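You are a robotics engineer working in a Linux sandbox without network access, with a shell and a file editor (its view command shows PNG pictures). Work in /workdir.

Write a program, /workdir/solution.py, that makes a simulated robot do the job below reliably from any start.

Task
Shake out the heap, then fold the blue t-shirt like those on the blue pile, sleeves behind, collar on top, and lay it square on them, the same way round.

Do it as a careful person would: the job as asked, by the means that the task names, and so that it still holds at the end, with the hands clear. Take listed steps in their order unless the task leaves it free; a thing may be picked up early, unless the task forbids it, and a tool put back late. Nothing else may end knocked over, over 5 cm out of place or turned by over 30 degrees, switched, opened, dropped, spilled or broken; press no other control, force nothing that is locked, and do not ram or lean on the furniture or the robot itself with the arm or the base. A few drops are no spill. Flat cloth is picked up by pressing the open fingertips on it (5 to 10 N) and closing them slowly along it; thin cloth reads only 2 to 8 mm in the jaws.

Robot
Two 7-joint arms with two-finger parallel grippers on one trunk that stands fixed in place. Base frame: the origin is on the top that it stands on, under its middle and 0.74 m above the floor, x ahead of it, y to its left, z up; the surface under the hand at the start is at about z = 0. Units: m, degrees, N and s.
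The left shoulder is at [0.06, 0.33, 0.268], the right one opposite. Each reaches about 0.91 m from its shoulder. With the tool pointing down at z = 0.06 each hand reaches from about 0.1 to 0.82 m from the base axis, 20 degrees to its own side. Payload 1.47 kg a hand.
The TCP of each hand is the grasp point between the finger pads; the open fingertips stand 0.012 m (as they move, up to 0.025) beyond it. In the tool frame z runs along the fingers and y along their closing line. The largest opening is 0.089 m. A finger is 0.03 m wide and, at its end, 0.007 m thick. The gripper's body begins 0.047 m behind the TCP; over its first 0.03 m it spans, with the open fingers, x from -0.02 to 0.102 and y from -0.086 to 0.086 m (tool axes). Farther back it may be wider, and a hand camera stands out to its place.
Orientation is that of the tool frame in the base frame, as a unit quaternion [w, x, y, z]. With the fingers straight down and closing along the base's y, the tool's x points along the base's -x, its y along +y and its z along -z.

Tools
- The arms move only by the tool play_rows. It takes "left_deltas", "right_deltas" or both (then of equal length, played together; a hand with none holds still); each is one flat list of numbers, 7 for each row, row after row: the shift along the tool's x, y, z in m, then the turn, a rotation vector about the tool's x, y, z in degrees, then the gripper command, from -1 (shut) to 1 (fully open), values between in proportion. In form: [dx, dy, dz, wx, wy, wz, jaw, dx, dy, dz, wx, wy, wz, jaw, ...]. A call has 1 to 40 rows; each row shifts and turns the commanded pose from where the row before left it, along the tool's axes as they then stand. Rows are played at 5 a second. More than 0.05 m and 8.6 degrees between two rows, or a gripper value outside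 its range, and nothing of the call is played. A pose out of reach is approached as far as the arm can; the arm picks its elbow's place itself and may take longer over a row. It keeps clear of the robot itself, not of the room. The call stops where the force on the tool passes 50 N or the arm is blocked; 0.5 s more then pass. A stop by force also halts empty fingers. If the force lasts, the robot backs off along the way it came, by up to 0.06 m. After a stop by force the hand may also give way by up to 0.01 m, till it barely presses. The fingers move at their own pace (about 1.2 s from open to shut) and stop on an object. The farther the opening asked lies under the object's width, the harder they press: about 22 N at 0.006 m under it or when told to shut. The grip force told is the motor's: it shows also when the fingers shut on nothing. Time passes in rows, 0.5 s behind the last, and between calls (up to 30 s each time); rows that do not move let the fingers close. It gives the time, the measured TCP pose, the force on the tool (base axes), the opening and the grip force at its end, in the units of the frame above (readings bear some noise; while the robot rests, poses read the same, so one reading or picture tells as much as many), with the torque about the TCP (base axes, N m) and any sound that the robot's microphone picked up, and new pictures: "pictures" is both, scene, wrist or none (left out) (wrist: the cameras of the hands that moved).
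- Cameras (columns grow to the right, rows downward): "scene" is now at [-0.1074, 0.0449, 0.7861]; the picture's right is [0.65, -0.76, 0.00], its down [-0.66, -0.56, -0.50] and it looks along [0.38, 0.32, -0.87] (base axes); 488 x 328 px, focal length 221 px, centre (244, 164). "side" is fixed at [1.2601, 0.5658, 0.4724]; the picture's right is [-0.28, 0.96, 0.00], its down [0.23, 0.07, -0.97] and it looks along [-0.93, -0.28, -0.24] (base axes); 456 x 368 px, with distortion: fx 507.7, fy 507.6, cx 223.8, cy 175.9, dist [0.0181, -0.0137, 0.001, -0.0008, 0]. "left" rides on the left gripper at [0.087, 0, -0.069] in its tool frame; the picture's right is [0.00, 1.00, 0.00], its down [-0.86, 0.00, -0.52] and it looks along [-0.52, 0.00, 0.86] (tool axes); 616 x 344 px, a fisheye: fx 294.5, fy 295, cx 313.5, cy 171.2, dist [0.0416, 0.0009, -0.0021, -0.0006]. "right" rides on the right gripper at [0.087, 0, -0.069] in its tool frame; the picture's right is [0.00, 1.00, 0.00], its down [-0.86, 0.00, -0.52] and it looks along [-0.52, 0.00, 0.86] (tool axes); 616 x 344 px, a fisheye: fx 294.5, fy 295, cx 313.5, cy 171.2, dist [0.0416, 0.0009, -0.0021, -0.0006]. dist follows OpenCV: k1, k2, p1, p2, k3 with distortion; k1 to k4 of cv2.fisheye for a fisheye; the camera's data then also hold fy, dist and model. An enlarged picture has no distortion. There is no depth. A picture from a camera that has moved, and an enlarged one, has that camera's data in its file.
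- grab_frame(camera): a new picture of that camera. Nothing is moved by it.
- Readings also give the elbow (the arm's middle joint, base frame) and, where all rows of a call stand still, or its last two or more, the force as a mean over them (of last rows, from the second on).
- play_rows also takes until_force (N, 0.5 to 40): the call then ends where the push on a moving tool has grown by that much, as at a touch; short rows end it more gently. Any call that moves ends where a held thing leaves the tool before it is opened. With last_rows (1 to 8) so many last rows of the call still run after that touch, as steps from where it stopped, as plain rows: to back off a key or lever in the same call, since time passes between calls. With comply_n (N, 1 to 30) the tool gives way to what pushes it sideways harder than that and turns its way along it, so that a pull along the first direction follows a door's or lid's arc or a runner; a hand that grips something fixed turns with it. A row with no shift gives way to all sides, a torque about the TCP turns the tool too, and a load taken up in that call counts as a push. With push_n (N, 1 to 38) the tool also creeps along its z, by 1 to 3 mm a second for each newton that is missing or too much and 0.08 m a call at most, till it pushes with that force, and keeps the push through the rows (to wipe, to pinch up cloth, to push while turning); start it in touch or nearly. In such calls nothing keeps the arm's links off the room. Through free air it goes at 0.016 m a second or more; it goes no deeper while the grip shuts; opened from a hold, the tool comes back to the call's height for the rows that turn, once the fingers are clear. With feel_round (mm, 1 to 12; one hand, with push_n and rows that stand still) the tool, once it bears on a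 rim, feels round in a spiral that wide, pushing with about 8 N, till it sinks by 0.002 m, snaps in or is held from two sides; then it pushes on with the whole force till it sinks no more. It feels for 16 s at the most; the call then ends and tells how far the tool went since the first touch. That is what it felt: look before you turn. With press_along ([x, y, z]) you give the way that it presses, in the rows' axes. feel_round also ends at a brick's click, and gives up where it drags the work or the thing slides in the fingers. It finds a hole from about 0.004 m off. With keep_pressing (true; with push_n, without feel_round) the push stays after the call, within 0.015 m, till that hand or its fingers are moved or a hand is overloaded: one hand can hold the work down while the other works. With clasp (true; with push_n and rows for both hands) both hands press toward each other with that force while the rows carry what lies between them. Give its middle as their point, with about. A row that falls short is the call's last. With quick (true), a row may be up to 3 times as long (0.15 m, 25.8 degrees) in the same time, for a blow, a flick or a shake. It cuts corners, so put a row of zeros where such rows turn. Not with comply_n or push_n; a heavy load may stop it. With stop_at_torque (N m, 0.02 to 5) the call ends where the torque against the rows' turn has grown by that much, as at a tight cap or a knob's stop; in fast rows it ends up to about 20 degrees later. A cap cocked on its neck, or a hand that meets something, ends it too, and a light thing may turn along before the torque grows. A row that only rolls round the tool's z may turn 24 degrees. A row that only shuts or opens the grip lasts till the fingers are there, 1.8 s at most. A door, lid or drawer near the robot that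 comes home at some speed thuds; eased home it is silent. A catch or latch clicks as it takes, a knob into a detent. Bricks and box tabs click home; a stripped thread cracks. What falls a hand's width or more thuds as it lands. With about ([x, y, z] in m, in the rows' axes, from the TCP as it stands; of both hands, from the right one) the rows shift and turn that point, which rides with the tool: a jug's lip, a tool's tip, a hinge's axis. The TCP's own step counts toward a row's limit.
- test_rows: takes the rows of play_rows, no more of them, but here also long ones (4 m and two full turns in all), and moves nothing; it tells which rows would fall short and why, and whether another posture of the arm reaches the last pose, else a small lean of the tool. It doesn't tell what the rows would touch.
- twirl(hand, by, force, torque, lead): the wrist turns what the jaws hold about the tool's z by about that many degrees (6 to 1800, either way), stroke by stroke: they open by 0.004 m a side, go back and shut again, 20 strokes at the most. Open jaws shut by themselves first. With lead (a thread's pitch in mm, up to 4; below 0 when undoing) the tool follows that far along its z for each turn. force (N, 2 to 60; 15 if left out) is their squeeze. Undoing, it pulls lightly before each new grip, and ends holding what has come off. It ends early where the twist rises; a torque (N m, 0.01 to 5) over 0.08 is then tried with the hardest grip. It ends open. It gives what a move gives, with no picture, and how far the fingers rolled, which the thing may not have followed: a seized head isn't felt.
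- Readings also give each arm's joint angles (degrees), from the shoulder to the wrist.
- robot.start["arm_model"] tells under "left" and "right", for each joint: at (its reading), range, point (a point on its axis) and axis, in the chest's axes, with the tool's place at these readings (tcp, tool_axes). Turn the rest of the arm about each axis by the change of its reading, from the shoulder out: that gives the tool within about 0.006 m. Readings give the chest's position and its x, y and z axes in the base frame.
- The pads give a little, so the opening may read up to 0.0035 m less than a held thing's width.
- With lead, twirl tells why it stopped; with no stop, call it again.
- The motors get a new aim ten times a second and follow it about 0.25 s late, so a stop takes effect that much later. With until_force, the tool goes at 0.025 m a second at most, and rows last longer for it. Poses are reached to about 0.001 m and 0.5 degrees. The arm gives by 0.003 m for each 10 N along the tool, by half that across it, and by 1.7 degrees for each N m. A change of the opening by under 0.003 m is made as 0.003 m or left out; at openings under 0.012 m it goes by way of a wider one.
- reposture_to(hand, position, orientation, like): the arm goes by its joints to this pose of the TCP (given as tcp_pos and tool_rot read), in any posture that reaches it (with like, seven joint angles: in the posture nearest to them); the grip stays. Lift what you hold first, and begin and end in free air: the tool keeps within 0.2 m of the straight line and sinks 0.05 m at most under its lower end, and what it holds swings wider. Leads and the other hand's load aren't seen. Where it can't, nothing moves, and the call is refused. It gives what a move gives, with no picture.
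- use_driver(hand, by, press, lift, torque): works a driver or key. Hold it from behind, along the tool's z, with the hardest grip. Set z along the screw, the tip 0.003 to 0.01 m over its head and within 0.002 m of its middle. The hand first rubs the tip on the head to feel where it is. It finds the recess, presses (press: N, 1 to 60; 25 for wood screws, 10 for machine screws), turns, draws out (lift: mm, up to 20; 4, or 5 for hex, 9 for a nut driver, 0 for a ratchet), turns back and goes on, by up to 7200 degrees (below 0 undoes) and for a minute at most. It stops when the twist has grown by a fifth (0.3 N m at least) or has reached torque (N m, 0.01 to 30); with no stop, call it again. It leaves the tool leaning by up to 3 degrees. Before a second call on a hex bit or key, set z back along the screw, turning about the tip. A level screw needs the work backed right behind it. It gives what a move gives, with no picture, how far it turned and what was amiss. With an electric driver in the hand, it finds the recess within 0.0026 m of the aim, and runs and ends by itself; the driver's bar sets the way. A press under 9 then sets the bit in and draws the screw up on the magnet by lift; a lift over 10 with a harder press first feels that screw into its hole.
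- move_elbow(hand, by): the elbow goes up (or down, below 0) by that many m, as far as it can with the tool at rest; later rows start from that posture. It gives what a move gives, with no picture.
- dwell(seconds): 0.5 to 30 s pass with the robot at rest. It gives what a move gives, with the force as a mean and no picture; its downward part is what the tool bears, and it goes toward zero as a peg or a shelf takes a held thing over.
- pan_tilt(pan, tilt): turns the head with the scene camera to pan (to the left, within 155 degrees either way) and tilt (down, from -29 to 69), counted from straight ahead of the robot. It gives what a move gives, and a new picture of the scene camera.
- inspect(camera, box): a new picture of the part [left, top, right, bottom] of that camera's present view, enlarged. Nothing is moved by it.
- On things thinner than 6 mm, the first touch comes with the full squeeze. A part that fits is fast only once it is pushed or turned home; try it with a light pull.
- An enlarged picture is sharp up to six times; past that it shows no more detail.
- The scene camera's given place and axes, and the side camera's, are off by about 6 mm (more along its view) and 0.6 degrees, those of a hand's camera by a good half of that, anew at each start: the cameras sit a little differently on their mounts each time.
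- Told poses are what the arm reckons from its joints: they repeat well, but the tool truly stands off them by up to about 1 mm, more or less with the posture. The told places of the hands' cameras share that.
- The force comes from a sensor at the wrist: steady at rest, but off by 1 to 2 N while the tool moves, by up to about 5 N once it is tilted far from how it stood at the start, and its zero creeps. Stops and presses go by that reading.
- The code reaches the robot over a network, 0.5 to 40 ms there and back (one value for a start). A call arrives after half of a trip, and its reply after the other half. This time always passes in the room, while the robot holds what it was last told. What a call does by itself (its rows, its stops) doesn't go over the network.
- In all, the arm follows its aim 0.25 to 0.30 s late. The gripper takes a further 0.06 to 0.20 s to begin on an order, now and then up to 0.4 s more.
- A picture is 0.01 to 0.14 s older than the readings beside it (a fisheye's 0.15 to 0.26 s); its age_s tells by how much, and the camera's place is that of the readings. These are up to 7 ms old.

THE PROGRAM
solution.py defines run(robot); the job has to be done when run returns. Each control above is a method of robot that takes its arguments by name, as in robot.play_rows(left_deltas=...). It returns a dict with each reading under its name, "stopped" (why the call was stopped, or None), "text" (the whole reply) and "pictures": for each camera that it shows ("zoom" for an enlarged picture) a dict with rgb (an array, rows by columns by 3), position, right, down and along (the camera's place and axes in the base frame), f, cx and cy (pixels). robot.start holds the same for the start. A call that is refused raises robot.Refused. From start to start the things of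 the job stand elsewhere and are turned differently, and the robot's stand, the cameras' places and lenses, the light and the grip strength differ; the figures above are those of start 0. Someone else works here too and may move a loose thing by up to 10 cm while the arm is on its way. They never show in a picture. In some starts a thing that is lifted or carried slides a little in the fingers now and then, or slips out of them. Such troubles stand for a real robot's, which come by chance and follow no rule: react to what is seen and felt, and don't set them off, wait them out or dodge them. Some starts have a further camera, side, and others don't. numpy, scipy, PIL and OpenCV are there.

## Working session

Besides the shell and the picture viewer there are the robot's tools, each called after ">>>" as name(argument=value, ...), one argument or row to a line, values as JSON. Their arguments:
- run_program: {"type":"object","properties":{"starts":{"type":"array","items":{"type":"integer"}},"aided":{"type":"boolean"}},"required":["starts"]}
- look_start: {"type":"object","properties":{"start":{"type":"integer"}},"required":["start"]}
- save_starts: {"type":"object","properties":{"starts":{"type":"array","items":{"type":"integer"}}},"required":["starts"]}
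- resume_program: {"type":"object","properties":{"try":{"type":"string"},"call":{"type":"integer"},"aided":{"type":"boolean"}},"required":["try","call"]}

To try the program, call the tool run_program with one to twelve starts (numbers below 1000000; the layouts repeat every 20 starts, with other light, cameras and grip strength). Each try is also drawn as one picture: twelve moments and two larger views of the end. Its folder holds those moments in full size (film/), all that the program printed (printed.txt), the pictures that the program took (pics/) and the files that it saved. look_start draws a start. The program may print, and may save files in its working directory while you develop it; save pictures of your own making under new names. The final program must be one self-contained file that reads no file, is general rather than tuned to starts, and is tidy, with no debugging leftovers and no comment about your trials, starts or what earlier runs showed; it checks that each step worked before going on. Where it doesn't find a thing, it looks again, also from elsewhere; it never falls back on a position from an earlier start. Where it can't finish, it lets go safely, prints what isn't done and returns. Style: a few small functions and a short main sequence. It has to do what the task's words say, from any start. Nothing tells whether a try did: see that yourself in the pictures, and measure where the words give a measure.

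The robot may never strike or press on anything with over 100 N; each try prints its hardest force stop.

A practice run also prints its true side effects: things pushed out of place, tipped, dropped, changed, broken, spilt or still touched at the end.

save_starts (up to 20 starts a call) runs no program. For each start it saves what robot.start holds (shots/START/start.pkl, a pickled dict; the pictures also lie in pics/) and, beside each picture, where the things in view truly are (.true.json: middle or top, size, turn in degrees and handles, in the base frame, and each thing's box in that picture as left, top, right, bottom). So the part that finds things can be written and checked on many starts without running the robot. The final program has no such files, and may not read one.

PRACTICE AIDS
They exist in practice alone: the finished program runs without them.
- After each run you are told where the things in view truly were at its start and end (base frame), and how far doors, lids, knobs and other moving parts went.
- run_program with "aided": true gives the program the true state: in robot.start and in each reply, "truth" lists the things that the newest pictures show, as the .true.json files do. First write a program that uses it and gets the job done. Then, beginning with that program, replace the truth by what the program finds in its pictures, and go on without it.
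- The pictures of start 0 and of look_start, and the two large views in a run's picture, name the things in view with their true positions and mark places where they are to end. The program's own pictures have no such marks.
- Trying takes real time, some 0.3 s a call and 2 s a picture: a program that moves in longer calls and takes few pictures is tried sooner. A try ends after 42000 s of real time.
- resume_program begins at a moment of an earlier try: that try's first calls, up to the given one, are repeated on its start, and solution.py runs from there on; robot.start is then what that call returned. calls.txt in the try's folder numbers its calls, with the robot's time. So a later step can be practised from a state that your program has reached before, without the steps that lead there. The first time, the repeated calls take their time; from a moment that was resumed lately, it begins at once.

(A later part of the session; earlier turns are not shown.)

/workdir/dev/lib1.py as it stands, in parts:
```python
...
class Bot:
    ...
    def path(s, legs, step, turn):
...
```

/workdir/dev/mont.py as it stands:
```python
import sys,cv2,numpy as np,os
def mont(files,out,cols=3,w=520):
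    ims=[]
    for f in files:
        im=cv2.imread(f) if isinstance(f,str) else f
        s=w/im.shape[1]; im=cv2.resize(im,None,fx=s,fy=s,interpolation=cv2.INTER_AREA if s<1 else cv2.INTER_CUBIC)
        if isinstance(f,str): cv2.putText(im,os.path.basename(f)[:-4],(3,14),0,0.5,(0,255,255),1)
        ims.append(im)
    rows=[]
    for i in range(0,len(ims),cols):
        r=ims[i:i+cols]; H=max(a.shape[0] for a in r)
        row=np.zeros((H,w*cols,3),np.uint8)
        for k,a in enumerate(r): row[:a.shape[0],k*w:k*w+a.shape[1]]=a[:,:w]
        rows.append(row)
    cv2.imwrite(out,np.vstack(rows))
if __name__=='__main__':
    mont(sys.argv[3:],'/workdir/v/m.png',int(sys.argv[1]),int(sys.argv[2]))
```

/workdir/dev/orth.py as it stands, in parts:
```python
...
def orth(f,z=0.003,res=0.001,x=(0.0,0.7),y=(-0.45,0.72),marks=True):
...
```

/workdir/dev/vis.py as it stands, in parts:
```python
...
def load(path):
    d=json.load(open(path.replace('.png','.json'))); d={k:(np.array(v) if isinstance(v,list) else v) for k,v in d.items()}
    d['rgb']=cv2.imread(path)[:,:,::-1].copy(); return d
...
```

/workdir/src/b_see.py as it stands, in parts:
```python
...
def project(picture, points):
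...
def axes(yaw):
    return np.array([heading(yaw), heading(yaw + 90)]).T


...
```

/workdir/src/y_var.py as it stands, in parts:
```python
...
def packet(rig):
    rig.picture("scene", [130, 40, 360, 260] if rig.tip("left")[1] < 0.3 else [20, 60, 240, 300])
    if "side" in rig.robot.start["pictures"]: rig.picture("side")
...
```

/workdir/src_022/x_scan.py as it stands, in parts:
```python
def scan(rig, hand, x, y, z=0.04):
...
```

```bash
cd /workdir && cat dev/t22.py dev/t26.py dev/hmap.py dev/mock.py dev/t16.py | head -220; ls runs/023_start104 runs/023_start104/film; cat runs/023_start104/log.txt | cut -c1-260 | tail -60
```

```text
import sys,glob,pickle,cv2,numpy as np
sys.path.insert(0,'/workdir/dev'); from mont import mont; from t14 import project, axes
def view(f,z):
    d=pickle.load(open(f,'rb')); pic=d['pic']; t=d['truth']['folded blue t-shirt']; c=np.array(t['centre'][:2]); A=axes(t['yaw']-90); res=0.001
    U,V=np.meshgrid(np.arange(0.25,-0.25,-res),np.arange(0.21,-0.21,-res),indexing='ij')
    P=c+np.stack([U,V],-1)@A.T
    uv=project(pic,np.insert(P,2,z,axis=-1)).astype(np.float32)-0.5
    im=cv2.remap(np.ascontiguousarray(pic['rgb'][:,:,::-1]),uv[...,0],uv[...,1],cv2.INTER_CUBIC)
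    im=np.clip(im.astype(float)*1.3,0,255).astype(np.uint8)
    px=lambda u,v:(int((0.21-v)/res),int((0.25-u)/res))
    cv2.rectangle(im,px(0.186,0.143),px(-0.186,-0.143),(0,255,255),1)
    s=d['truth'].get('blue t-shirt')
    if s and s['centre'][1]>0.4:
        for Q in s['corners']: cv2.circle(im,px(*((np.array(Q[:2])-c)@A)),4,(0,0,255),1)
        for Q in s['own_corners']: cv2.circle(im,px(*((np.array(Q[:2])-c)@A)),3,(0,255,0),1)
        cv2.circle(im,px(*((np.array(s['neck'][:2])-c)@A)),4,(255,0,255),1)
    cv2.putText(im,f.split('start')[1][:8],(3,16),0,0.6,(0,255,255),2)
    return im
if __name__=='__main__':
    ims=[]
    for r in sys.argv[2:]:
        fs=sorted(glob.glob(r+'/s*view_stack.pkl'))
        if sys.argv[1]=='both': ims.append(view(fs[0],0.039))
        ims.append(view(fs[-1],0.055))
    mont(ims,'/workdir/v/m.png',min(len(ims),4 if sys.argv[1]!='both' else 6),420 if sys.argv[1]!='both' else 320)
import sys,glob; sys.path.insert(0,'/workdir/dev'); from orth import *; import sheet
ims=[]
def fit(im,w=300,h=250):
    k=min(w/im.shape[1],h/im.shape[0]); im=cv2.resize(im,None,fx=k,fy=k,interpolation=cv2.INTER_AREA); o=np.zeros((h,w,3),np.uint8); o[:im.shape[0],:im.shape[1]]=im; return np.clip(o*1.25,0,255).astype(np.uint8)
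for r in sys.argv[1:]:
    fs=sorted(glob.glob(r+'/s*.pkl')); row=[]
    a=[f for f in fs if 'fold_sides' in f][-1]; later=fs[fs.index(a):]
    row.append(fit(orth(a,x=(0.14,0.64),y=(-0.34,0.34),marks=False),340))
    finds=[f for f in later if 'find' in f]; row.append(fit(orth(finds[-1],x=(0.14,0.64),y=(-0.22,0.22),marks=False),220))
    for f in [f for f in later if 'packet' in f]:
        p=pickle.load(open(f,'rb'))['pic']['rgb'][:,:,::-1]
        row.append(fit(p,330))
    row=row[:6]; im=np.hstack(row); o=np.zeros((250,1880,3),np.uint8); o[:,:im.shape[1]]=im; ims.append(o)
cv2.imwrite('/workdir/v/m.png',np.vstack(ims))
"""height maps from pairs of scan pictures: python dev/hmap.py CELLW first_of_pair.pkl ..."""
import sys,pickle,glob,re,os,cv2,numpy as np
from scipy import ndimage as nd
sys.path.insert(0,'/workdir/dev'); from mont import mont
from t14 import project,is_blue
RES=0.0012
def samp(p,X,Y,Z):
    uv=project(p,np.stack([X,Y,Z+0*X],-1)).astype(np.float32)-0.5
    return cv2.remap(np.ascontiguousarray(p['rgb']),uv[...,0],uv[...,1],cv2.INTER_LINEAR)
def hmap(f):
    k=int(re.search(r'/s(\d+)_',f)[1]); g=glob.glob(os.path.dirname(f)+'/s%03d_*'%(k+1))[0]
    S=[pickle.load(open(x,'rb')) for x in(f,g)]; P=[s['pic'] for s in S]
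    c=(np.array(P[0]['position'])+P[1]['position'])/2; cx,cy=(c[0]-0.02,c[1]-0.04) if c[1]>0.3 else (c[0]+0.02,c[1])
    X,Y=np.meshgrid(np.arange(cx+0.25,cx-0.23,-RES),np.arange(cy+0.2,cy-0.2,-RES),indexing='ij'); zs=np.arange(-0.008,0.115,0.0015)
    def hp(im): g=np.log(im.astype(np.float32).mean(-1)+8); d=cv2.GaussianBlur(g,(0,0),0.7)-cv2.GaussianBlur(g,(0,0),3); return d/np.sqrt(cv2.GaussianBlur(d*d,(0,0),3)+1e-5)
    sc=np.array([cv2.GaussianBlur(hp(samp(P[0],X,Y,z))*hp(samp(P[1],X,Y,z)),(0,0),5) for z in zs]); sc=nd.gaussian_filter1d(sc,1,axis=0)
    H=nd.median_filter(zs[sc.argmax(0)],9); Q=sc.max(0); a,b=samp(P[0],X,Y,H),samp(P[1],X,Y,H); im=np.where((Y>cy)[...,None],b,a)
    m=nd.binary_fill_holes(nd.binary_opening(is_blue(a)&is_blue(b),iterations=3)); lab,n=nd.label(m); m=lab==lab[m.shape[0]//2,m.shape[1]//2]
    return X,Y,H,Q,im,m,S[0]['truth']
def draw(f):
    X,Y,H,Q,im,m,T=hmap(f); inner=nd.binary_erosion(m,iterations=5)&(Q>0.25); h=H[inner]; med=np.median(h); t=T.get('blue t-shirt',{})
    txt='med%.0f p5 %.0f p95 %.0f p99 %.0f top%.0f'%tuple(1000*np.array([med,*np.percentile(h,[5,95,99]),t.get('top_z',0)]))
    col=cv2.applyColorMap(np.clip((H-med+0.02)/0.05*255,0,255).astype(np.uint8),cv2.COLORMAP_JET); col[~m|(Q<0.2)]=40
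    out=np.hstack([np.clip(im[...,::-1]*1.25,0,255).astype(np.uint8),col]); px=lambda p:(int((Y[0,0]-p[1])/RES),int((X[0,0]-p[0])/RES))
    p=T.get('folded blue t-shirt')
    if p and Y.mean()>0.3:
        a=np.radians(p['yaw']-90); R=np.array([[np.cos(a),-np.sin(a)],[np.sin(a),np.cos(a)]])
        cv2.polylines(out,[np.array([px(p['centre'][:2]+R@v) for v in([.18,.143],[.18,-.143],[-.18,-.143],[-.18,.143])])],True,(0,255,255),1)
    name=re.search(r'(\d+)_start(\d+)/s(\d+)',f); name='%s_%s/%s'%name.groups(); print(name,txt)
    cv2.putText(out,name+' '+txt,(3,18),0,0.62,(0,255,255),2); return out
if __name__=='__main__': mont([draw(f) for f in sys.argv[3:]],'/workdir/v/m.png',int(sys.argv[1]),int(sys.argv[2]))
"""kinematic dry run: python dev/mock.py prog.py [start.pkl-like last state]"""
import sys,pickle,numpy as np,os
sys.path.insert(0,'/workdir/dev')
from scipy.spatial.transform import Rotation as Rot
from scipy.optimize import least_squares
import kin
LO=np.array([-360,-117,-360,-11,-360,-97,-360.]);HI=np.array([360,120,360,225,360,180,360.])
def segd(a,b,c,d):
    t=np.linspace(0,1,8)[:,None]; P=a+(b-a)*t; Q=c+(d-c)*t
    return np.linalg.norm(P[:,None]-Q[None],axis=2).min()
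class Refused(Exception): pass
class Mock:
    Refused=Refused
    def __init__(s,last,pics):
        s.q={h:np.array(last[h+'_joint angles'],float) for h in('left','right')}; s.t=last['time']; s.pics=pics; s.n=0
        s.p={h:np.array(last[h+'_tcp_pos']) for h in s.q}; s.R={h:Rot.from_quat(np.roll(last[h+'_tool_rot'],-1)) for h in s.q}
        s.w={h:last[h+'_grip_width'] for h in s.q}; s.start=s.out(); s.start['pictures']=last.get('pictures',{})
    def out(s,**k):
        o=dict(time=round(s.t,1),stopped=None,text='',pictures={})
        for h in s.q:
            o.update({h+'_tcp_pos':s.p[h].round(4).tolist(),h+'_tool_rot':np.roll(s.R[h].as_quat(),1).tolist(),h+'_grip_width':s.w[h],h+'_grasp_force':20.,h+'_force':[0,0,0],h+'_torque':[0,0,0],h+'_joint angles':s.q[h].tolist()})
        o.update(k); return o
    def ik(s,h,p,R,q0):
        def f(q):
            P,T=kin.fk(h,q); return np.r_[(P-p)*100,(Rot.from_matrix(T)*R.inv()).as_rotvec()*30,(q-q0)*0.0005,q[2]*0.002]
        r=least_squares(f,q0,method='lm',max_nfev=300); return r.x,np.linalg.norm(r.fun[:6])/100
    def play_rows(s,left_deltas=None,right_deltas=None,quick=False,pictures=None,**kw):
        D={h:np.reshape(d,(-1,7)) for h,d in(('left',left_deltas),('right',right_deltas)) if d is not None}; n=len(next(iter(D.values()))); s.n+=1; W={}
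        def warn(k,v,big=True):
            if k not in W or (v>W[k][0] if big else v<W[k][0]): W[k]=(round(float(v),3),i)
        for i in range(n):
            for h,d in D.items():
                r=d[i]; k=3 if quick else 1
                if np.linalg.norm(r[:3])>0.05*k+1e-9 or np.linalg.norm(r[3:6])>8.6*k+1e-9 and (np.linalg.norm(r[3:5])>1e-6 or abs(r[5])>24): raise Refused(f'row {r}')
                s.p[h]=s.p[h]+s.R[h].apply(r[:3]); s.R[h]=s.R[h]*Rot.from_rotvec(r[3:6],degrees=True); s.w[h]=max(0.005,(r[6]+1)*0.0445)
                q,e=s.ik(h,s.p[h],s.R[h],s.q[h]); dq=abs(q-s.q[h]).max(); s.q[h]=q
                if e>0.003: warn(h+' short',e)
                if dq>42: warn(h+' dq',dq)
                ex=kin.fk(h,q,True)[2][3][0]
                if ex<-0.125: warn(h+' elbow x',ex,False)
                if q[3]>177: warn(h+' J4',q[3])
                if abs(q[6])>175: warn(h+' J7',abs(q[6]))
            A={}
            for h in s.q:
                P,T,pts,_=kin.fk(h,s.q[h],True); A[h]=[(pts[0]*[1,1,0],pts[0],.063),(pts[0],pts[3],.055),(pts[3],pts[5],.05),(pts[5],pts[6],.045),(pts[6],P-T[:,2]*.08,.045),(P-T[:,2]*.06-T[:,1]*.065,P-T[:,2]*.06+T[:,1]*.065,.022),(P-T[:,2]*.07,P-T[:,2]*.07+T[:,0]*.09,.022),(P-T[:,2]*.05,P+T[:,2]*.01,.016)]
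            d=min(segd(a,b,c,e)-r-t for a,b,r in A['left'] for c,e,t in A['right'])
            if d<0.04: warn('gap',d,False)
        s.t+=n*0.2+0.5
        if W: print(f'call {s.n} t={s.t:.1f} rows {n}',W,{h:s.p[h].round(2).tolist() for h in D})
        return s.out()
    def reposture_to(s,hand,position,orientation,like=None):
        s.p[hand]=np.array(position); s.R[hand]=Rot.from_quat(np.roll(orientation,-1)); s.q[hand],_=s.ik(hand,s.p[hand],s.R[hand],np.array(like)); s.t+=4; return s.out()
    def pic(s): return s.out(pictures={'scene':s.pics(s)})
    def grab_frame(s,camera): return s.pic()
    def inspect(s,camera,box): return s.pic()
    def pan_tilt(s,pan,tilt): return s.pic()
    def dwell(s,seconds): s.t+=seconds; return s.out()
def synth(polys,base):
    import cv2,vis
    pic=dict(base); im=np.zeros_like(base['rgb']); im[:]=(170,165,140)
    for P in polys:
        P=np.array(P,float); P=np.c_[P,np.zeros(len(P))] if P.shape[1]==2 else P
        cv2.fillPoly(im,[np.round((vis.project(pic,P)-.5)*16).astype(np.int32)],(60,100,180),shift=4)
    pic['rgb']=im; return pic
import sys,pickle,os,glob,numpy as np,cv2
sys.path.insert(0,'/workdir/dev'); import mock, t17
os.chdir('/tmp')
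G={}; exec(open('/workdir/solution.py').read(),G); S=pickle.load(open('/workdir/shots/0/start.pkl','rb'))
F=lambda p:glob.glob('/workdir/runs/'+p+'*')[0]; L=lambda p:pickle.load(open(F(p),'rb'))['pic']
PILE=np.array(eval(sys.argv[1])) if len(sys.argv)>1 else None
tri=lambda x,y:[(x,y),(0.25,y+0.2),(0.25,y-0.2)]; body=[(0.56,0.235),(0.56,-0.23),(0.2,-0.23),(0.2,0.235)]
top=lambda c,n:[(n,0.23),(c-0.25,0.23),(c-0.14,0.3),(c,0.07),(c-0.025,0),(c,-0.07),(c-0.14,-0.3),(c-0.25,-0.23),(n,-0.23)]
seq=iter(['018_start0/s002','018_start0/s005','018_start0/s003','007_start0/s001',[(0.39,0.0),(0.3,-0.25),(0.5,-0.25)],
 [(0.3,0.1),(0.55,0.3),(0.55,-0.2)],[(0.3,-0.05),(0.55,0.2),(0.55,-0.2)],body,body,top(0.64,0.2),top(0.6,0.2),top(0.6,0.215),
 '014_start0/s008','014_start0/s008','014_start0/s010','014_start0/s010','014_start0/s010','018_start0/s003','014_start0/s012','018_start0/s003']+['018_start0/s003']*50)
def pics(m):
    k=next(seq); return L(k) if isinstance(k,str) else mock.synth([k],L('014_start0/s006'))
hs=iter([('019_start40/s005',['right']),*[('019_start'+k,['left','right']) for k in('40/s007','40/s009',os.environ.get('TOP','40/s011'),'44/s011')]])
h0=G['hanging']
def hanging(rig,hands):
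    f,hands=next(hs); r=t17.rig_of(F(f)); r.pile=t17.pile; r.table_edge=0.6; return h0(r,hands)
G['hanging']=hanging
NS=iter([0.76,0.45,float(os.environ.get('SP',0.52)),0.45])
class M(mock.Mock):
    def pan_tilt(s,pan,tilt): return s.out(pictures={'scene':L('018_start0/s001')})
    def play_rows(s,**k):
        f=sys._getframe(1); names=[]
        while f: names.append(f.f_code.co_name); f=f.f_back
        import io,contextlib; b=io.StringIO()
        stop=None
        if 'until_force' in k: NS0=[max(1,int((next(NS)-(s.p['left'][1]-s.p['right'][1]-0.033))/0.01))]; k={**k,'left_deltas':k['left_deltas'][:7*NS0[0]],'right_deltas':k['right_deltas'][:7*NS0[0]]}; stop='as much as was asked'
        with contextlib.redirect_stdout(b): o=super().play_rows(**k)
        if b.getvalue(): print([n for n in names if n not in('call','move','carry','<module>','run','fold_and_stack','play_rows')][:2],b.getvalue().strip())
        return dict(o,stopped=stop)
G['seen_tip']=lambda rig,p,h:rig.tip(h)
if PILE is not None:
    s0=G['stack_in']; G['stack_in']=lambda p,h:(lambda s:s._replace(centre=PILE[:2],yaw=PILE[2],points=s.points+PILE[:2]-s.centre))(s0(p,h))
def confirm(f,o):
    if not f: print('   CONFIRM FAILED',o)
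G['confirm']=confirm
m=M(S,pics); G['run'](m); print(m.t,m.n); print(''.join(l[:200].rstrip()+'\n' for l in open('log.txt') if not l.startswith(('  snap','pinch','  force','  short spread'))))
runs/023_start104:
calls.txt
film
film.png
log.txt
pics
printed.txt
s001_calibrate.pkl
s002_get_ready.pkl
s003_view_stack.pkl
s004_search.pkl
s005_dangle.pkl
s006_find.pkl
s007_dangle.pkl
s008_find.pkl
s009_spread.pkl
s010_find.pkl
s011_spread.pkl
s012_trail.pkl
s013_trail.pkl
s014_trail.pkl
s015_find.pkl
s016_spread.pkl
s017_trail.pkl
s018_halve.pkl
s019_fold_sides.pkl
s020_find.pkl
s021_find.pkl
s022_view_stack.pkl
s023_find.pkl
s024_packet.pkl
s025_packet.pkl
s026_packet.pkl
s027_packet.pkl
s028_scan.pkl
s029_scan.pkl
s030_scan.pkl
s031_scan.pkl
s032_scan.pkl
s033_scan.pkl
s034_view_stack.pkl
solution.py

runs/023_start104/film:
00_0s.png
01_15s.png
02_29s.png
03_45s.png
04_60s.png
05_78s.png
06_95s.png
07_117s.png
08_140s.png
09_169s.png
10_201s.png
11_241s.png
  snap 15 find t=113.3 neck [0.239, 0.025, 0.01] top 0.067
  force 0.000 0.500 0.001 -0.100
  force 0.002 4.500 0.003 2.300
  slow pinch 1 rows 5.600
pinch t=122.3 w=0.0044,0.0053 ->True
swap_to_corners t=122.3 w=0.0044,0.0053 ->None left=[0.212,-0.456] right=[-0.208,-0.476] tilt=-0.011
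  snap 16 spread t=129.4 neck [0.432, 0.017, 0.085] top 0.779
spread t=129.4 w=0.004,0.0044 ->None span=0.437
  snap 17 trail t=136.0 neck [0.548, 0.018, 0.002] top 0.306
trail t=136.0 w=0.0036,0.0044 ->None span=0.390 depth=0.668 slack=0.235 rest=0.290 tilt=0.000 beyond=0.670 height=0.433 _=0
  snap 18 halve t=139.7 neck [0.548, 0.018, 0.002] top 0.043
halve t=145.2 w=0.0443,0.0443 ->None more=0.050 fold=[0.199,0.016] span=0.411 yaw=-0.382
  snap 19 fold_sides t=145.2 neck [0.554, 0.016, 0.002] top 0.032
ends_of t=145.2 w=0.0443,0.0443 ->([0.194,0.01],[0.564,0.012]) inside=[0.234,0.004] fold=[0.194,0.01]
  snap 20 find t=145.2 neck [0.554, 0.016, 0.002] top 0.032
  force 0.006 3.400 0.005 7.000
  force 0.006 3.200 0.005 6.500
pinch t=150.5 w=0.0044,0.0036 ->True
  flipped carry right [-45, -20, 115, 142, -2, 49, 69]
  flipped let_go right [-46, -21, 116, 141, -1, 49, 69]
  flipped let_go right [-32, 14, 107, 132, -30, 77, 91]
  flipped park right [-92, 76, 133, 113, -57, 121, 16]
  reposture right 163.200
  snap 21 find t=163.2 neck [0.553, 0.011, 0.002] top 0.048
  force 0.005 6.100 0.007 3.400
  force 0.006 9.000 0.008 4.100
pinch t=168.7 w=0.0032,0.004 ->True
  reposture right 178.900
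fold_sides t=178.9 w=0.0399,0.0399 ->None fold=[0.194,0.01] top=[0.564,0.012] hand=left
  snap 22 view_stack t=180.6 neck [0.55, 0.014, 0.002] top 0.051
  snap 23 find t=181.6 neck [0.55, 0.014, 0.002] top 0.051
ends_of t=181.6 w=0.0888,0.0399 ->([0.188,0.016],[0.554,0.01]) inside=[0.228,0.015] fold=[0.188,0.016]
  force 0.014 -0.100 0.014 -0.400
  slow pinch 11 rows 5.100
  force 0.010 8.500 0.008 9.400
  slow pinch 5 rows 3.400
pinch t=190.1 w=0.0067,0.0071 ->True
take_packet t=190.1 w=0.0067,0.0071 ->(0.366,(0.113,-0.114)) packet=(0.366,0.016)
  snap 24 packet t=192.8 neck [0.363, -0.013, 0.077] top 0.438
  snap 25 packet t=192.8 neck [0.358, -0.013, 0.078] top 0.438
  snap 26 packet t=196.9 neck [0.149, 0.506, 0.109] top 0.47
  snap 27 packet t=196.9 neck [0.157, 0.506, 0.108] top 0.47
  reposture left 210.200
  reposture right 212.100
  snap 28 scan t=213.4 neck [0.201, 0.494, 0.041] top 0.105
  snap 29 scan t=214.9 neck [0.201, 0.494, 0.041] top 0.105
TOP , 'centre': [0.389, 0.515, 0.055], 'corners': [[0.217, 0.643, 0.047], [0.248, 0.359, 0.036], [0.538, 0.387, 0.065], [0.521, 0.653, 0.081]], 
TUG (0.200,-0.200,0.000)
  snap 30 scan t=220.8 neck [0.201, 0.494, 0.041] top 0.105
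  snap 31 scan t=222.3 neck [0.201, 0.494, 0.041] top 0.105
TOP , 'centre': [0.389, 0.515, 0.054], 'corners': [[0.217, 0.643, 0.047], [0.248, 0.359, 0.036], [0.541, 0.388, 0.063], [0.521, 0.653, 0.08]], '
  snap 32 scan t=235.4 neck [0.201, 0.494, 0.041] top 0.098
  snap 33 scan t=236.8 neck [0.201, 0.494, 0.041] top 0.098
TOP , 'centre': [0.389, 0.515, 0.053], 'corners': [[0.217, 0.643, 0.048], [0.24, 0.365, 0.042], [0.542, 0.388, 0.063], [0.521, 0.655, 0.074]], '
  snap 34 view_stack t=239.0 neck [0.201, 0.494, 0.041] top 0.098
lies_well t=240.9 w=0.0888,0.0353 ->True beyond=[0.009,0.012]
CHECK True
lies_well t=240.9 w=0.0888,0.0353 ->None end=0.176 a=0.120 b=-0.090
ABORT _ 240.900
wall 6217.788
```

```bash
cd /workdir && python dev/t22.py last runs/023_start{101,102,103,104,105,106,108,110,115} && ls v
```

```text
a.png
all_left.png
all_scene.png
all_side.png
b.png
m.png
o.png
```

View /workdir/v/m.png

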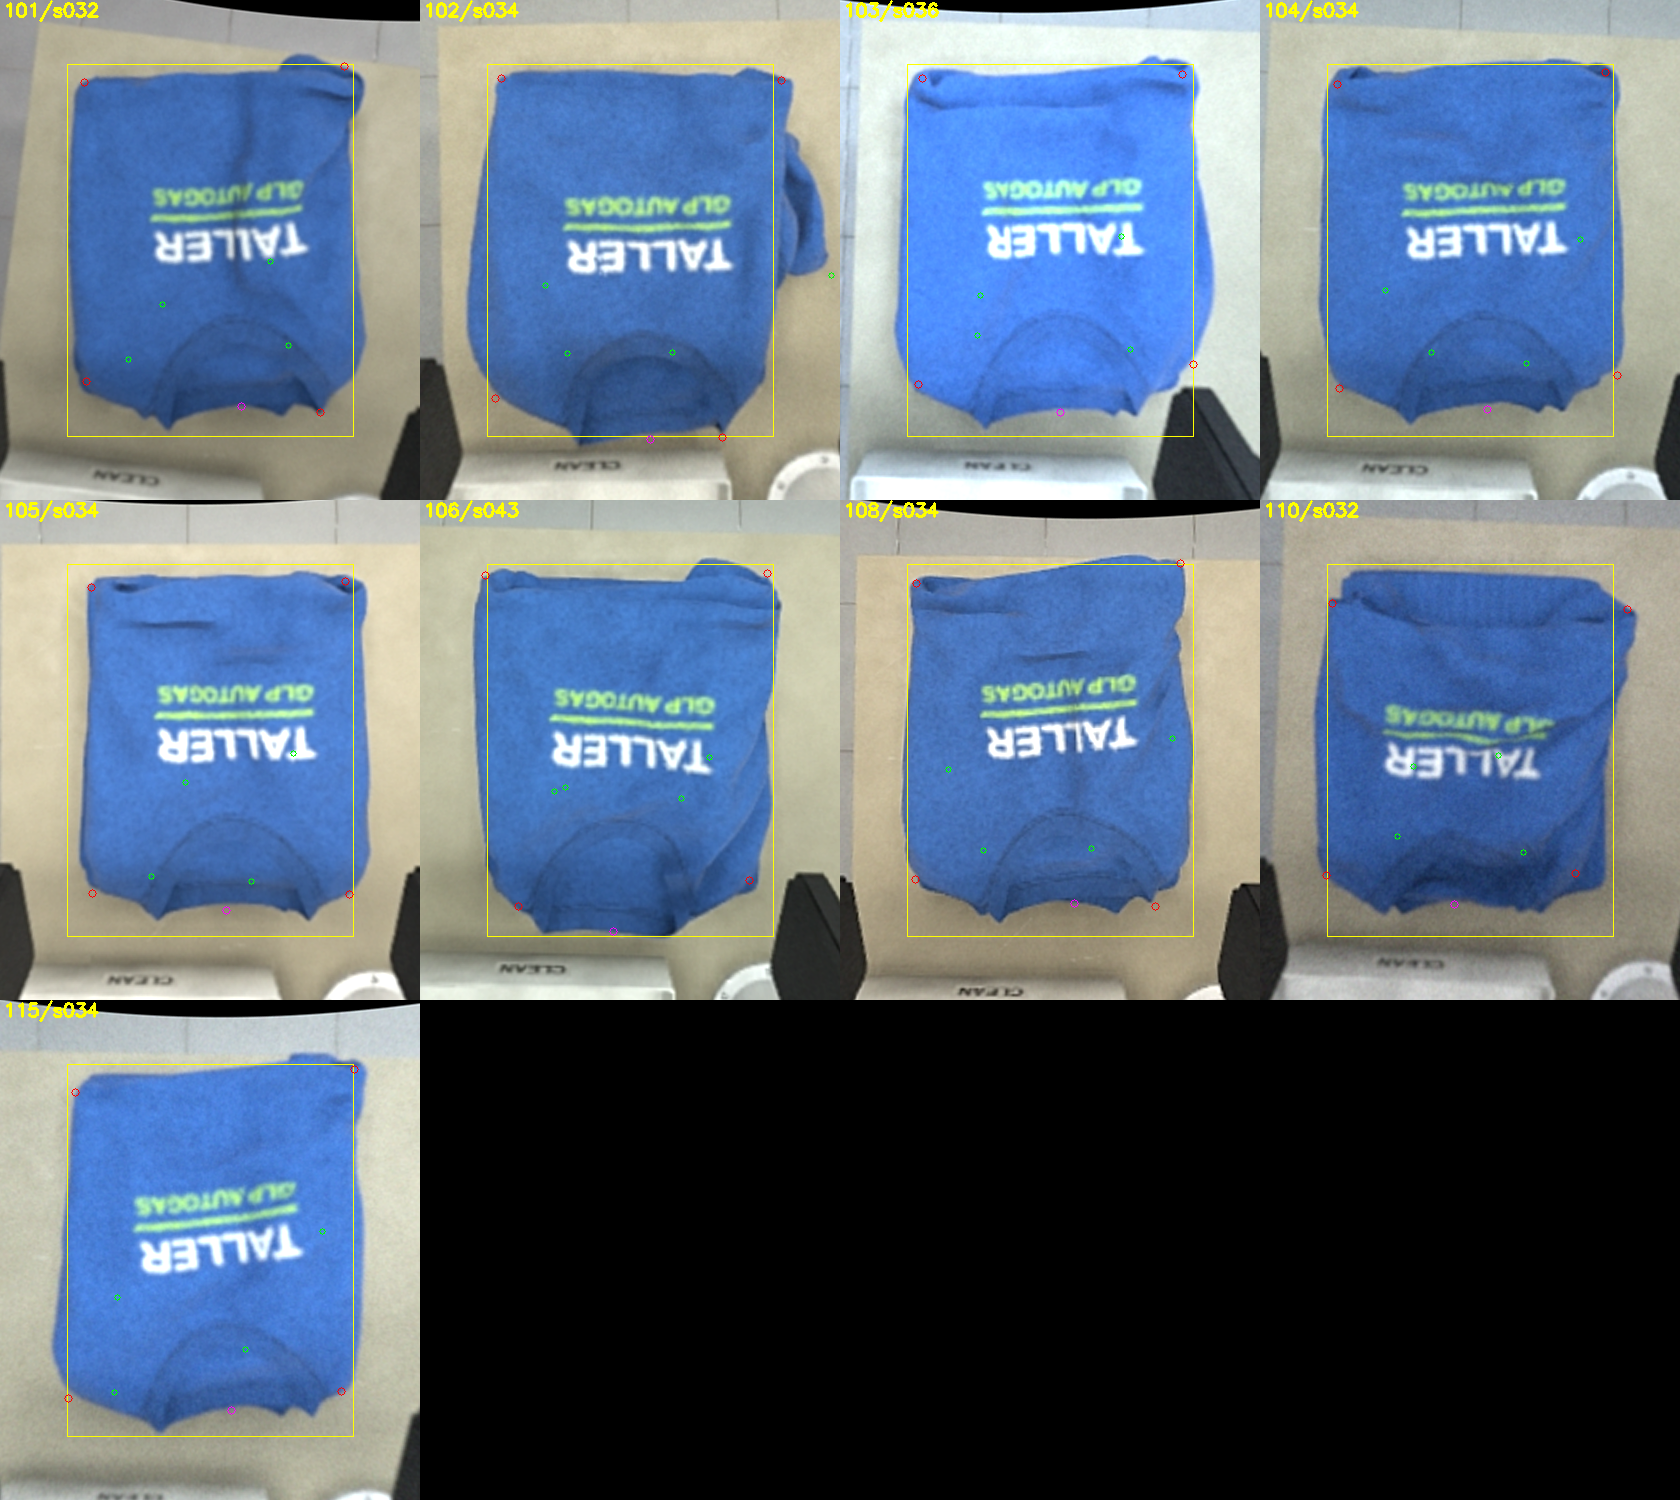

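```bash
cd /workdir && cat dev/orth.py | head -40; cat > dev/t27.py <<'E'
import sys,glob; sys.path.insert(0,'/workdir/dev'); from orth import *
from mont import mont
ims=[]
for r in sys.argv[1:]:
    fs=sorted(glob.glob(r+'/s*.pkl'))
    a=[f for f in fs if 'fold_sides' in f][-1]; later=fs[fs.index(a):]
    finds=[f for f in later if 'find' in f]
    im=orth(finds[-1],x=(0.15,0.6),y=(-0.2,0.2),marks=False,res=0.001)
    ims.append(np.clip(im*1.35,0,255).astype(np.uint8))
mont(ims,'/workdir/v/m.png',5,380)
E
python dev/t27.py runs/023_start{101,102,103,104,105,106,108,110,115}
```

```text
import sys,pickle,cv2,re,os,numpy as np
sys.path.insert(0,'/workdir/dev'); from mont import mont; from vis import project
def orth(f,z=0.003,res=0.001,x=(0.0,0.7),y=(-0.45,0.72),marks=True):
    d=pickle.load(open(f,'rb')); pic=d['pic']
    GX,GY=np.meshgrid(np.arange(x[1],x[0],-res),np.arange(y[1],y[0],-res),indexing='ij')
    uv=project(pic,np.stack([GX,GY,np.full_like(GX,z)],-1)).astype(np.float32)-0.5
    im=cv2.remap(np.ascontiguousarray(pic['rgb'][:,:,::-1]),uv[...,0],uv[...,1],cv2.INTER_CUBIC)
    px=lambda X,Y:(int((y[1]-Y)/res),int((x[1]-X)/res))
    for X in np.arange(0,0.71,0.1):
        for Y in np.arange(-0.7,0.71,0.1):
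            cv2.drawMarker(im,px(X,Y),(0,0,0) if abs(Y)>1e-6 else (0,0,255),cv2.MARKER_CROSS,7,1)
    t=d['truth'].get('blue t-shirt')
    if t and marks:
        for P,c in zip(t['own_corners']+[t['neck']],[(0,0,255),(0,128,255),(0,255,0),(255,255,0),(255,0,255)]): cv2.circle(im,px(*P[:2]),5,c,1)
    cv2.putText(im,re.search(r'(\d+_start\d+)',f).group(1)+' '+os.path.basename(f)[1:-4],(3,20),0,0.7,(0,255,255),2)
    return im
if __name__=='__main__':
    cols,w=int(sys.argv[1]),int(sys.argv[2]); mont([orth(f) for f in sys.argv[3:]],'/workdir/v/m.png',cols,w)
```

View /workdir/v/m.png

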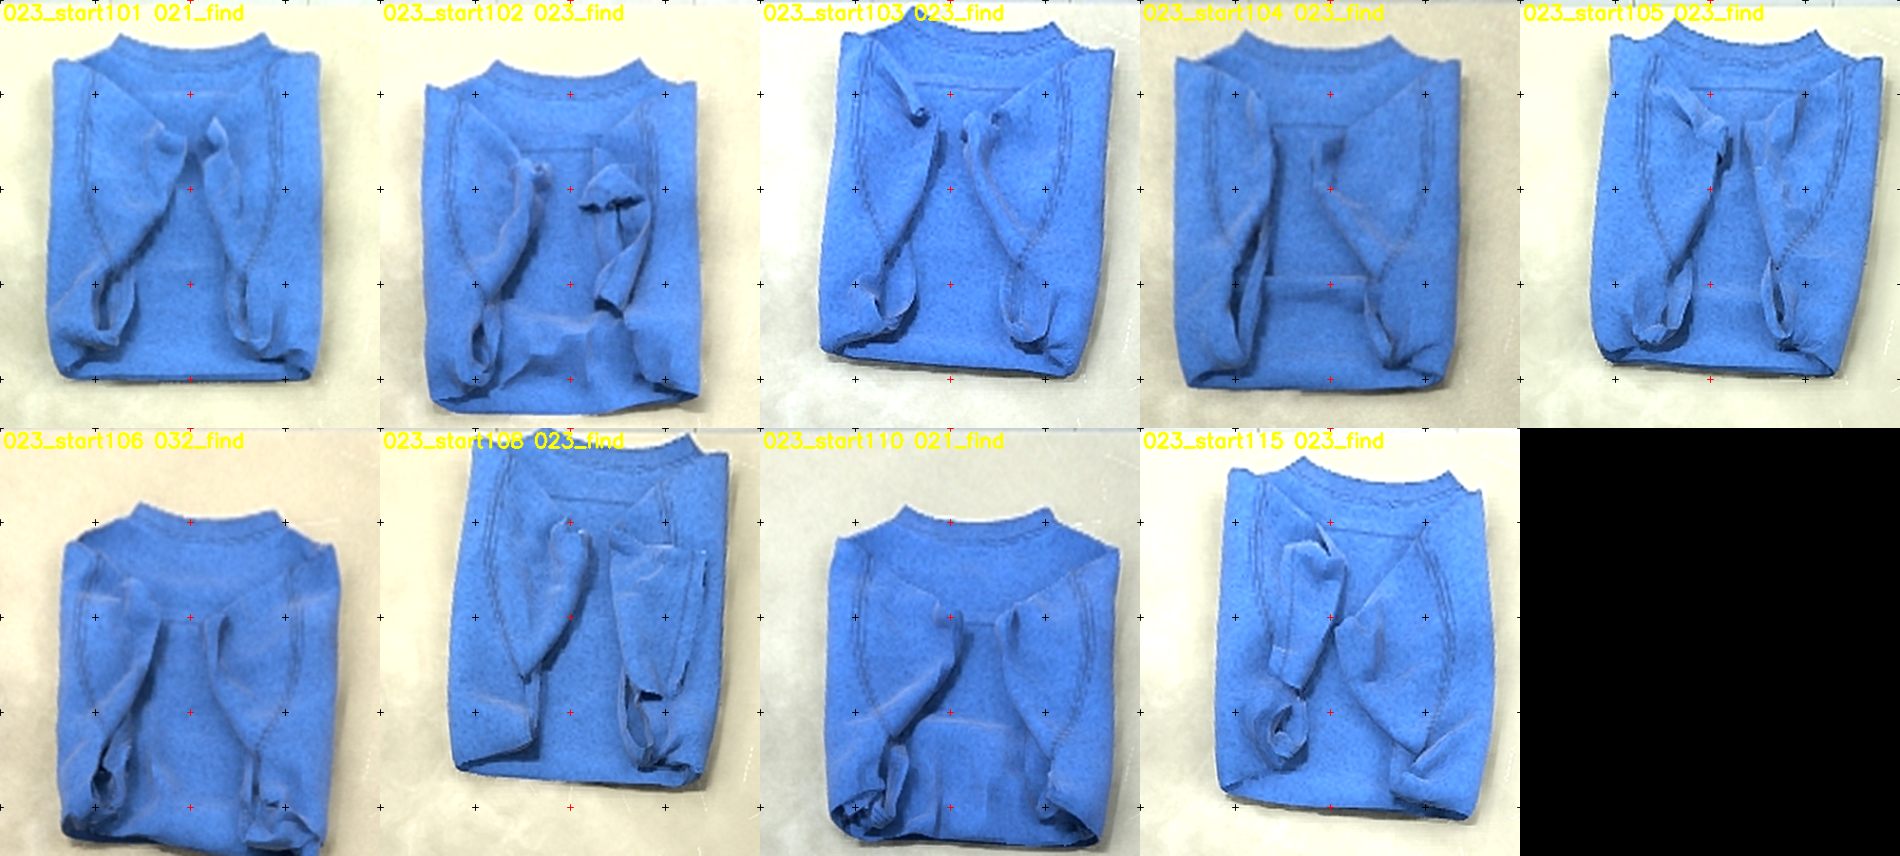

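```bash
cd /workdir && cat > dev/t28.py <<'E'
import sys,glob,pickle,cv2,numpy as np
sys.path.insert(0,'/workdir/dev'); from mont import mont; from t14 import project, axes
def view(f,z=0.06):
    d=pickle.load(open(f,'rb')); pic=d['pic']; t=d['truth']['folded blue t-shirt']; c=np.array(t['centre'][:2]); A=axes(t['yaw']-90); res=0.0006
    U,V=np.meshgrid(np.arange(0.225,0.075,-res),np.arange(0.18,-0.19,-res),indexing='ij')
    P=c+np.stack([U,V],-1)@A.T
    uv=project(pic,np.insert(P,2,z,axis=-1)).astype(np.float32)-0.5
    im=cv2.remap(np.ascontiguousarray(pic['rgb'][:,:,::-1]),uv[...,0],uv[...,1],cv2.INTER_CUBIC).astype(float)
    b=im[...,0]-im[...,2]>40; m=np.median(im[b].mean(-1)); im=np.clip((im-m)*2.2+135,0,255).astype(np.uint8)
    cv2.putText(im,f.split('start')[1][:8],(3,16),0,0.6,(0,0,255),2)
    return im
ims=[]
for r in sys.argv[2:]:
    fs=sorted(glob.glob(r+'/s*scan.pkl'))
    ims+=[view(fs[i]) for i in eval(sys.argv[1])]
mont(ims,'/workdir/v/m.png',3,620)
E
python dev/t28.py "[0,2,4]" runs/023_start{101,103,104,106,108,115}
```

```text
(no output)
```

View /workdir/v/m.png

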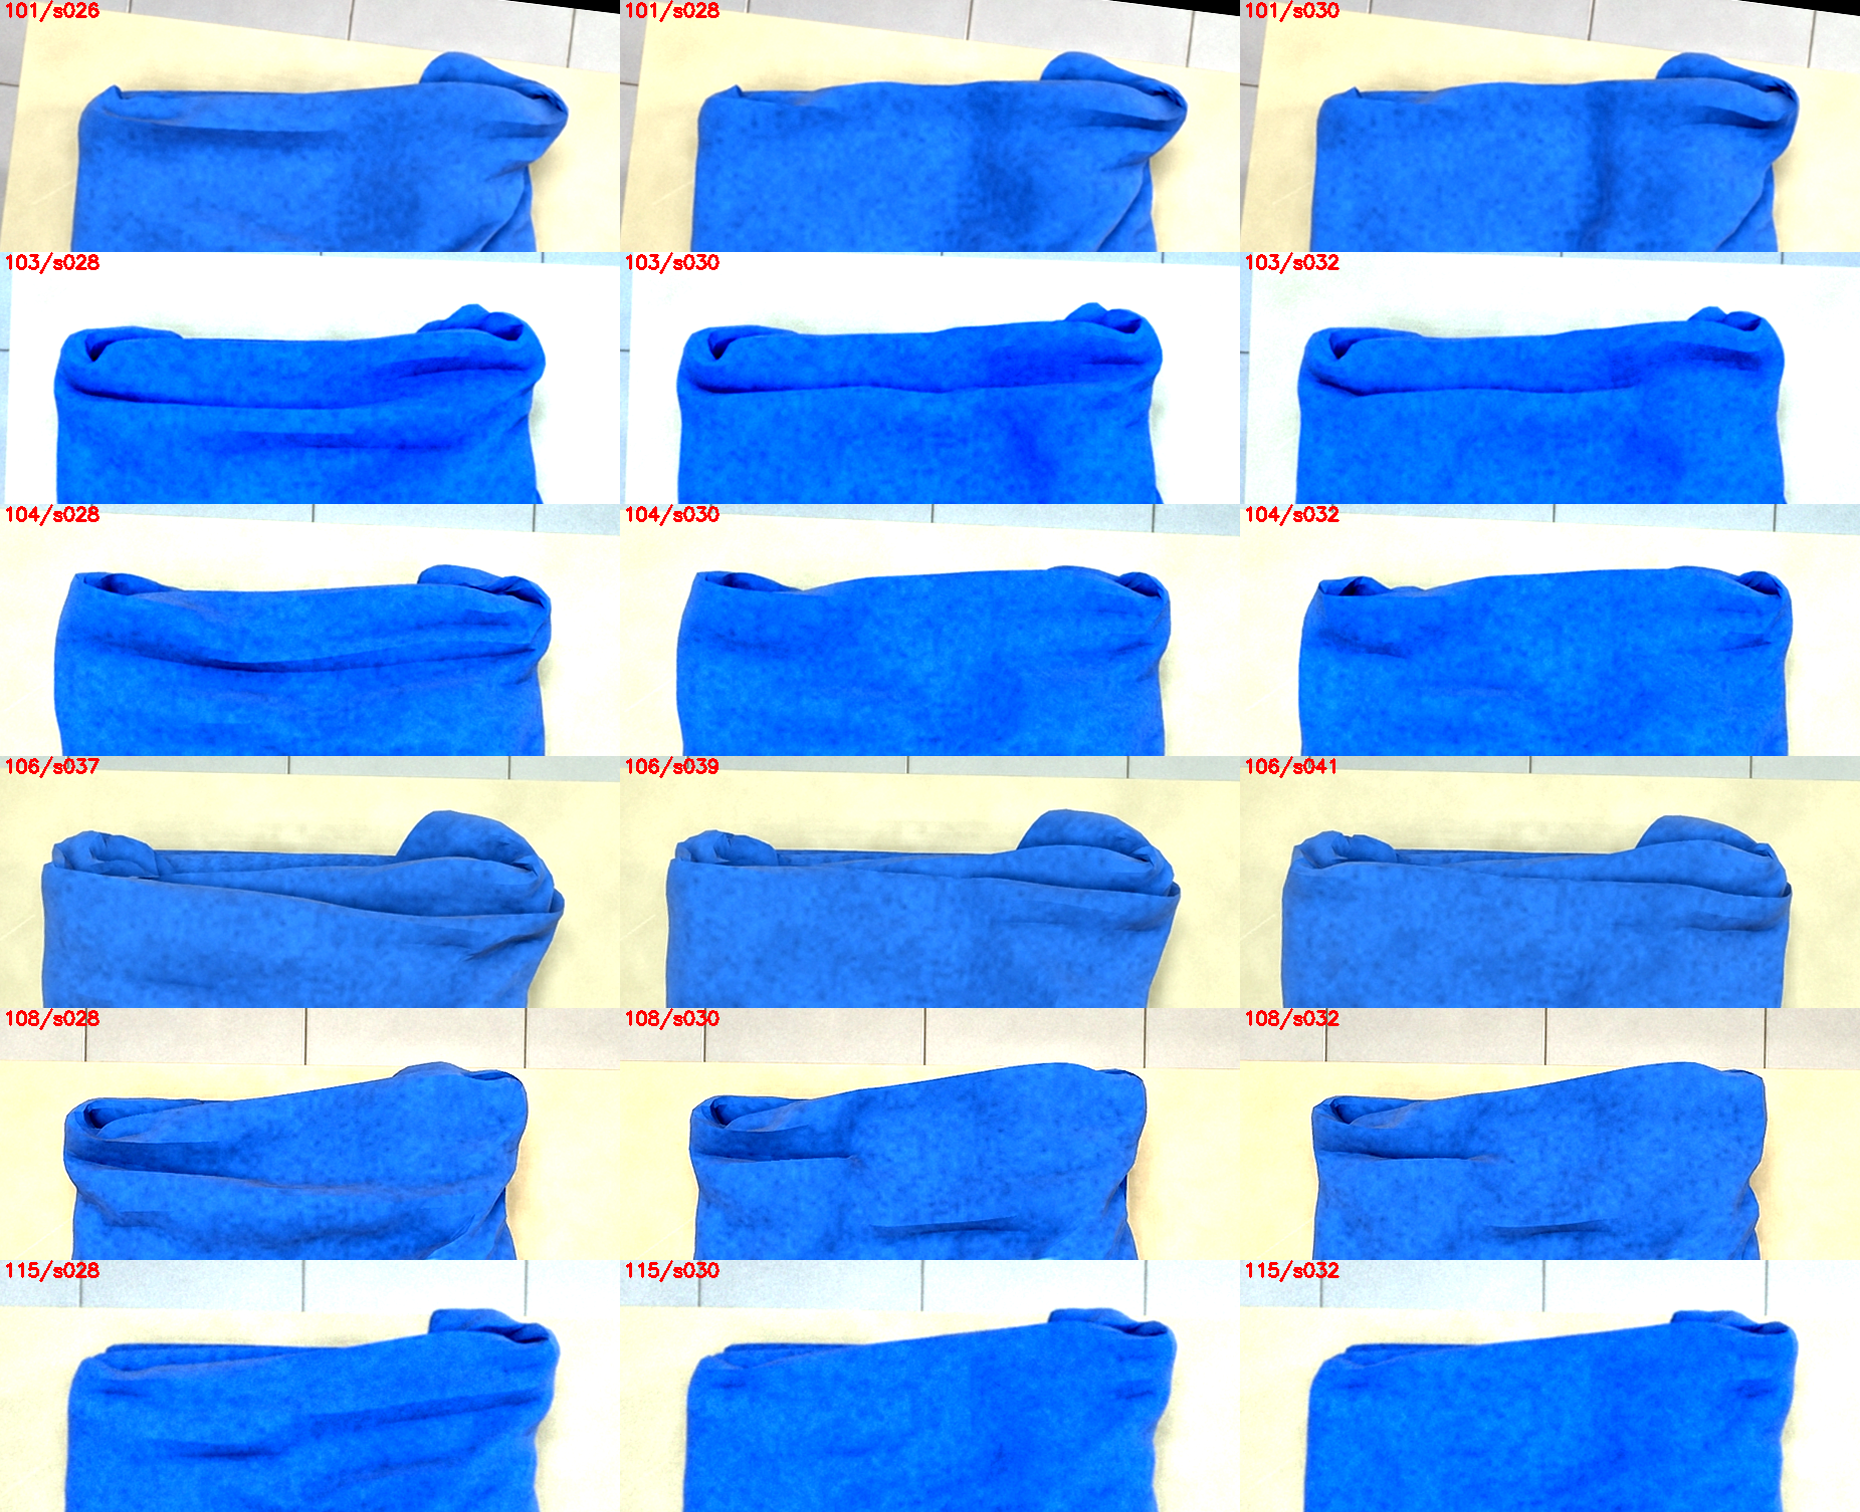

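```bash
cd /workdir && for r in 101 102 103 104 105 106 108 110 115; do echo $r $(grep VARIANT runs/023_start$r/log.txt) $(grep -E "snap.*scan" runs/023_start$r/log.txt | awk 'NR%2' | sed 's/.*neck//; s/, /,/g') $(grep TUG runs/023_start$r/log.txt); done
cat > dev/t29.py <<'E'
import sys,glob,pickle,cv2,numpy as np
sys.path.insert(0,'/workdir/dev'); from mont import mont; import vis
ims=[]
for r in sys.argv[1:]:
    for f in sorted(glob.glob(r+'/s*packet.pkl')):
        d=pickle.load(open(f,'rb')); pic=d['pic']
        if pic['position'][0]<1: continue
        c=(np.array(d['last']['left_tcp_pos'])+d['last']['right_tcp_pos'])/2
        Z,Y=np.meshgrid(np.arange(c[2]+0.05,c[2]-0.42,-0.001),np.arange(c[1]-0.22,c[1]+0.22,0.001),indexing='ij')
        uv=vis.project(pic,np.stack([0*Y+c[0],Y,Z],-1)).astype(np.float32)-0.5
        im=cv2.remap(np.ascontiguousarray(pic['rgb'][:,:,::-1]),uv[...,0],uv[...,1],cv2.INTER_CUBIC).astype(float)
        b=im[...,0]-im[...,2]>40; m=np.median(im[b].mean(-1)); im=np.clip((im-m)*1.8+135,0,255).astype(np.uint8)
        cv2.putText(im,f.split('start')[1][:8],(3,16),0,0.6,(0,0,255),2); ims.append(im)
mont(ims,'/workdir/v/m.png',4,440)
E
python dev/t29.py runs/023_start{101,102,103,104,105,106,108,110,115}
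```

```text
101 VARIANT 0 [0.219,0.476,0.041] top 0.091 [0.219,0.476,0.041] top 0.088 [0.219,0.476,0.041] top 0.084 TUG (0.100,-0.100,0.300)
102 VARIANT 1 [0.162,0.517,0.043] top 0.088 [0.162,0.517,0.043] top 0.086 [0.163,0.518,0.043] top 0.08 TUG (-0.100,0.100,0.100)
103 VARIANT 1 [0.188,0.527,0.041] top 0.089 [0.188,0.527,0.041] top 0.089 [0.189,0.527,0.041] top 0.09 TUG (-0.700,0.200,0.500)
104 VARIANT 1 [0.201,0.494,0.041] top 0.105 [0.201,0.494,0.041] top 0.105 [0.201,0.494,0.041] top 0.098 TUG (0.200,-0.200,0.000)
105 VARIANT 0 [0.211,0.489,0.041] top 0.089 [0.211,0.489,0.041] top 0.087 [0.211,0.489,0.041] top 0.086 TUG (0.200,-0.200,2.600)
106 VARIANT 1 [0.172,0.506,0.044] top 0.094 [0.172,0.506,0.044] top 0.094 [0.172,0.506,0.044] top 0.086 TUG (-0.500,-0.300,0.700)
108 VARIANT 1 [0.23,0.5,0.041] top 0.089 [0.23,0.5,0.041] top 0.087 [0.23,0.5,0.041] top 0.082 TUG (-0.300,0.000,0.600)
110 VARIANT 0 [0.197,0.54,0.042] top 0.101 [0.197,0.54,0.042] top 0.101 [0.197,0.54,0.042] top 0.086 TUG (0.100,-0.200,-0.100)
115 VARIANT 0 [0.225,0.48,0.041] top 0.083 [0.225,0.48,0.041] top 0.082 [0.225,0.48,0.041] top 0.081 TUG (0.200,0.200,0.100)
```

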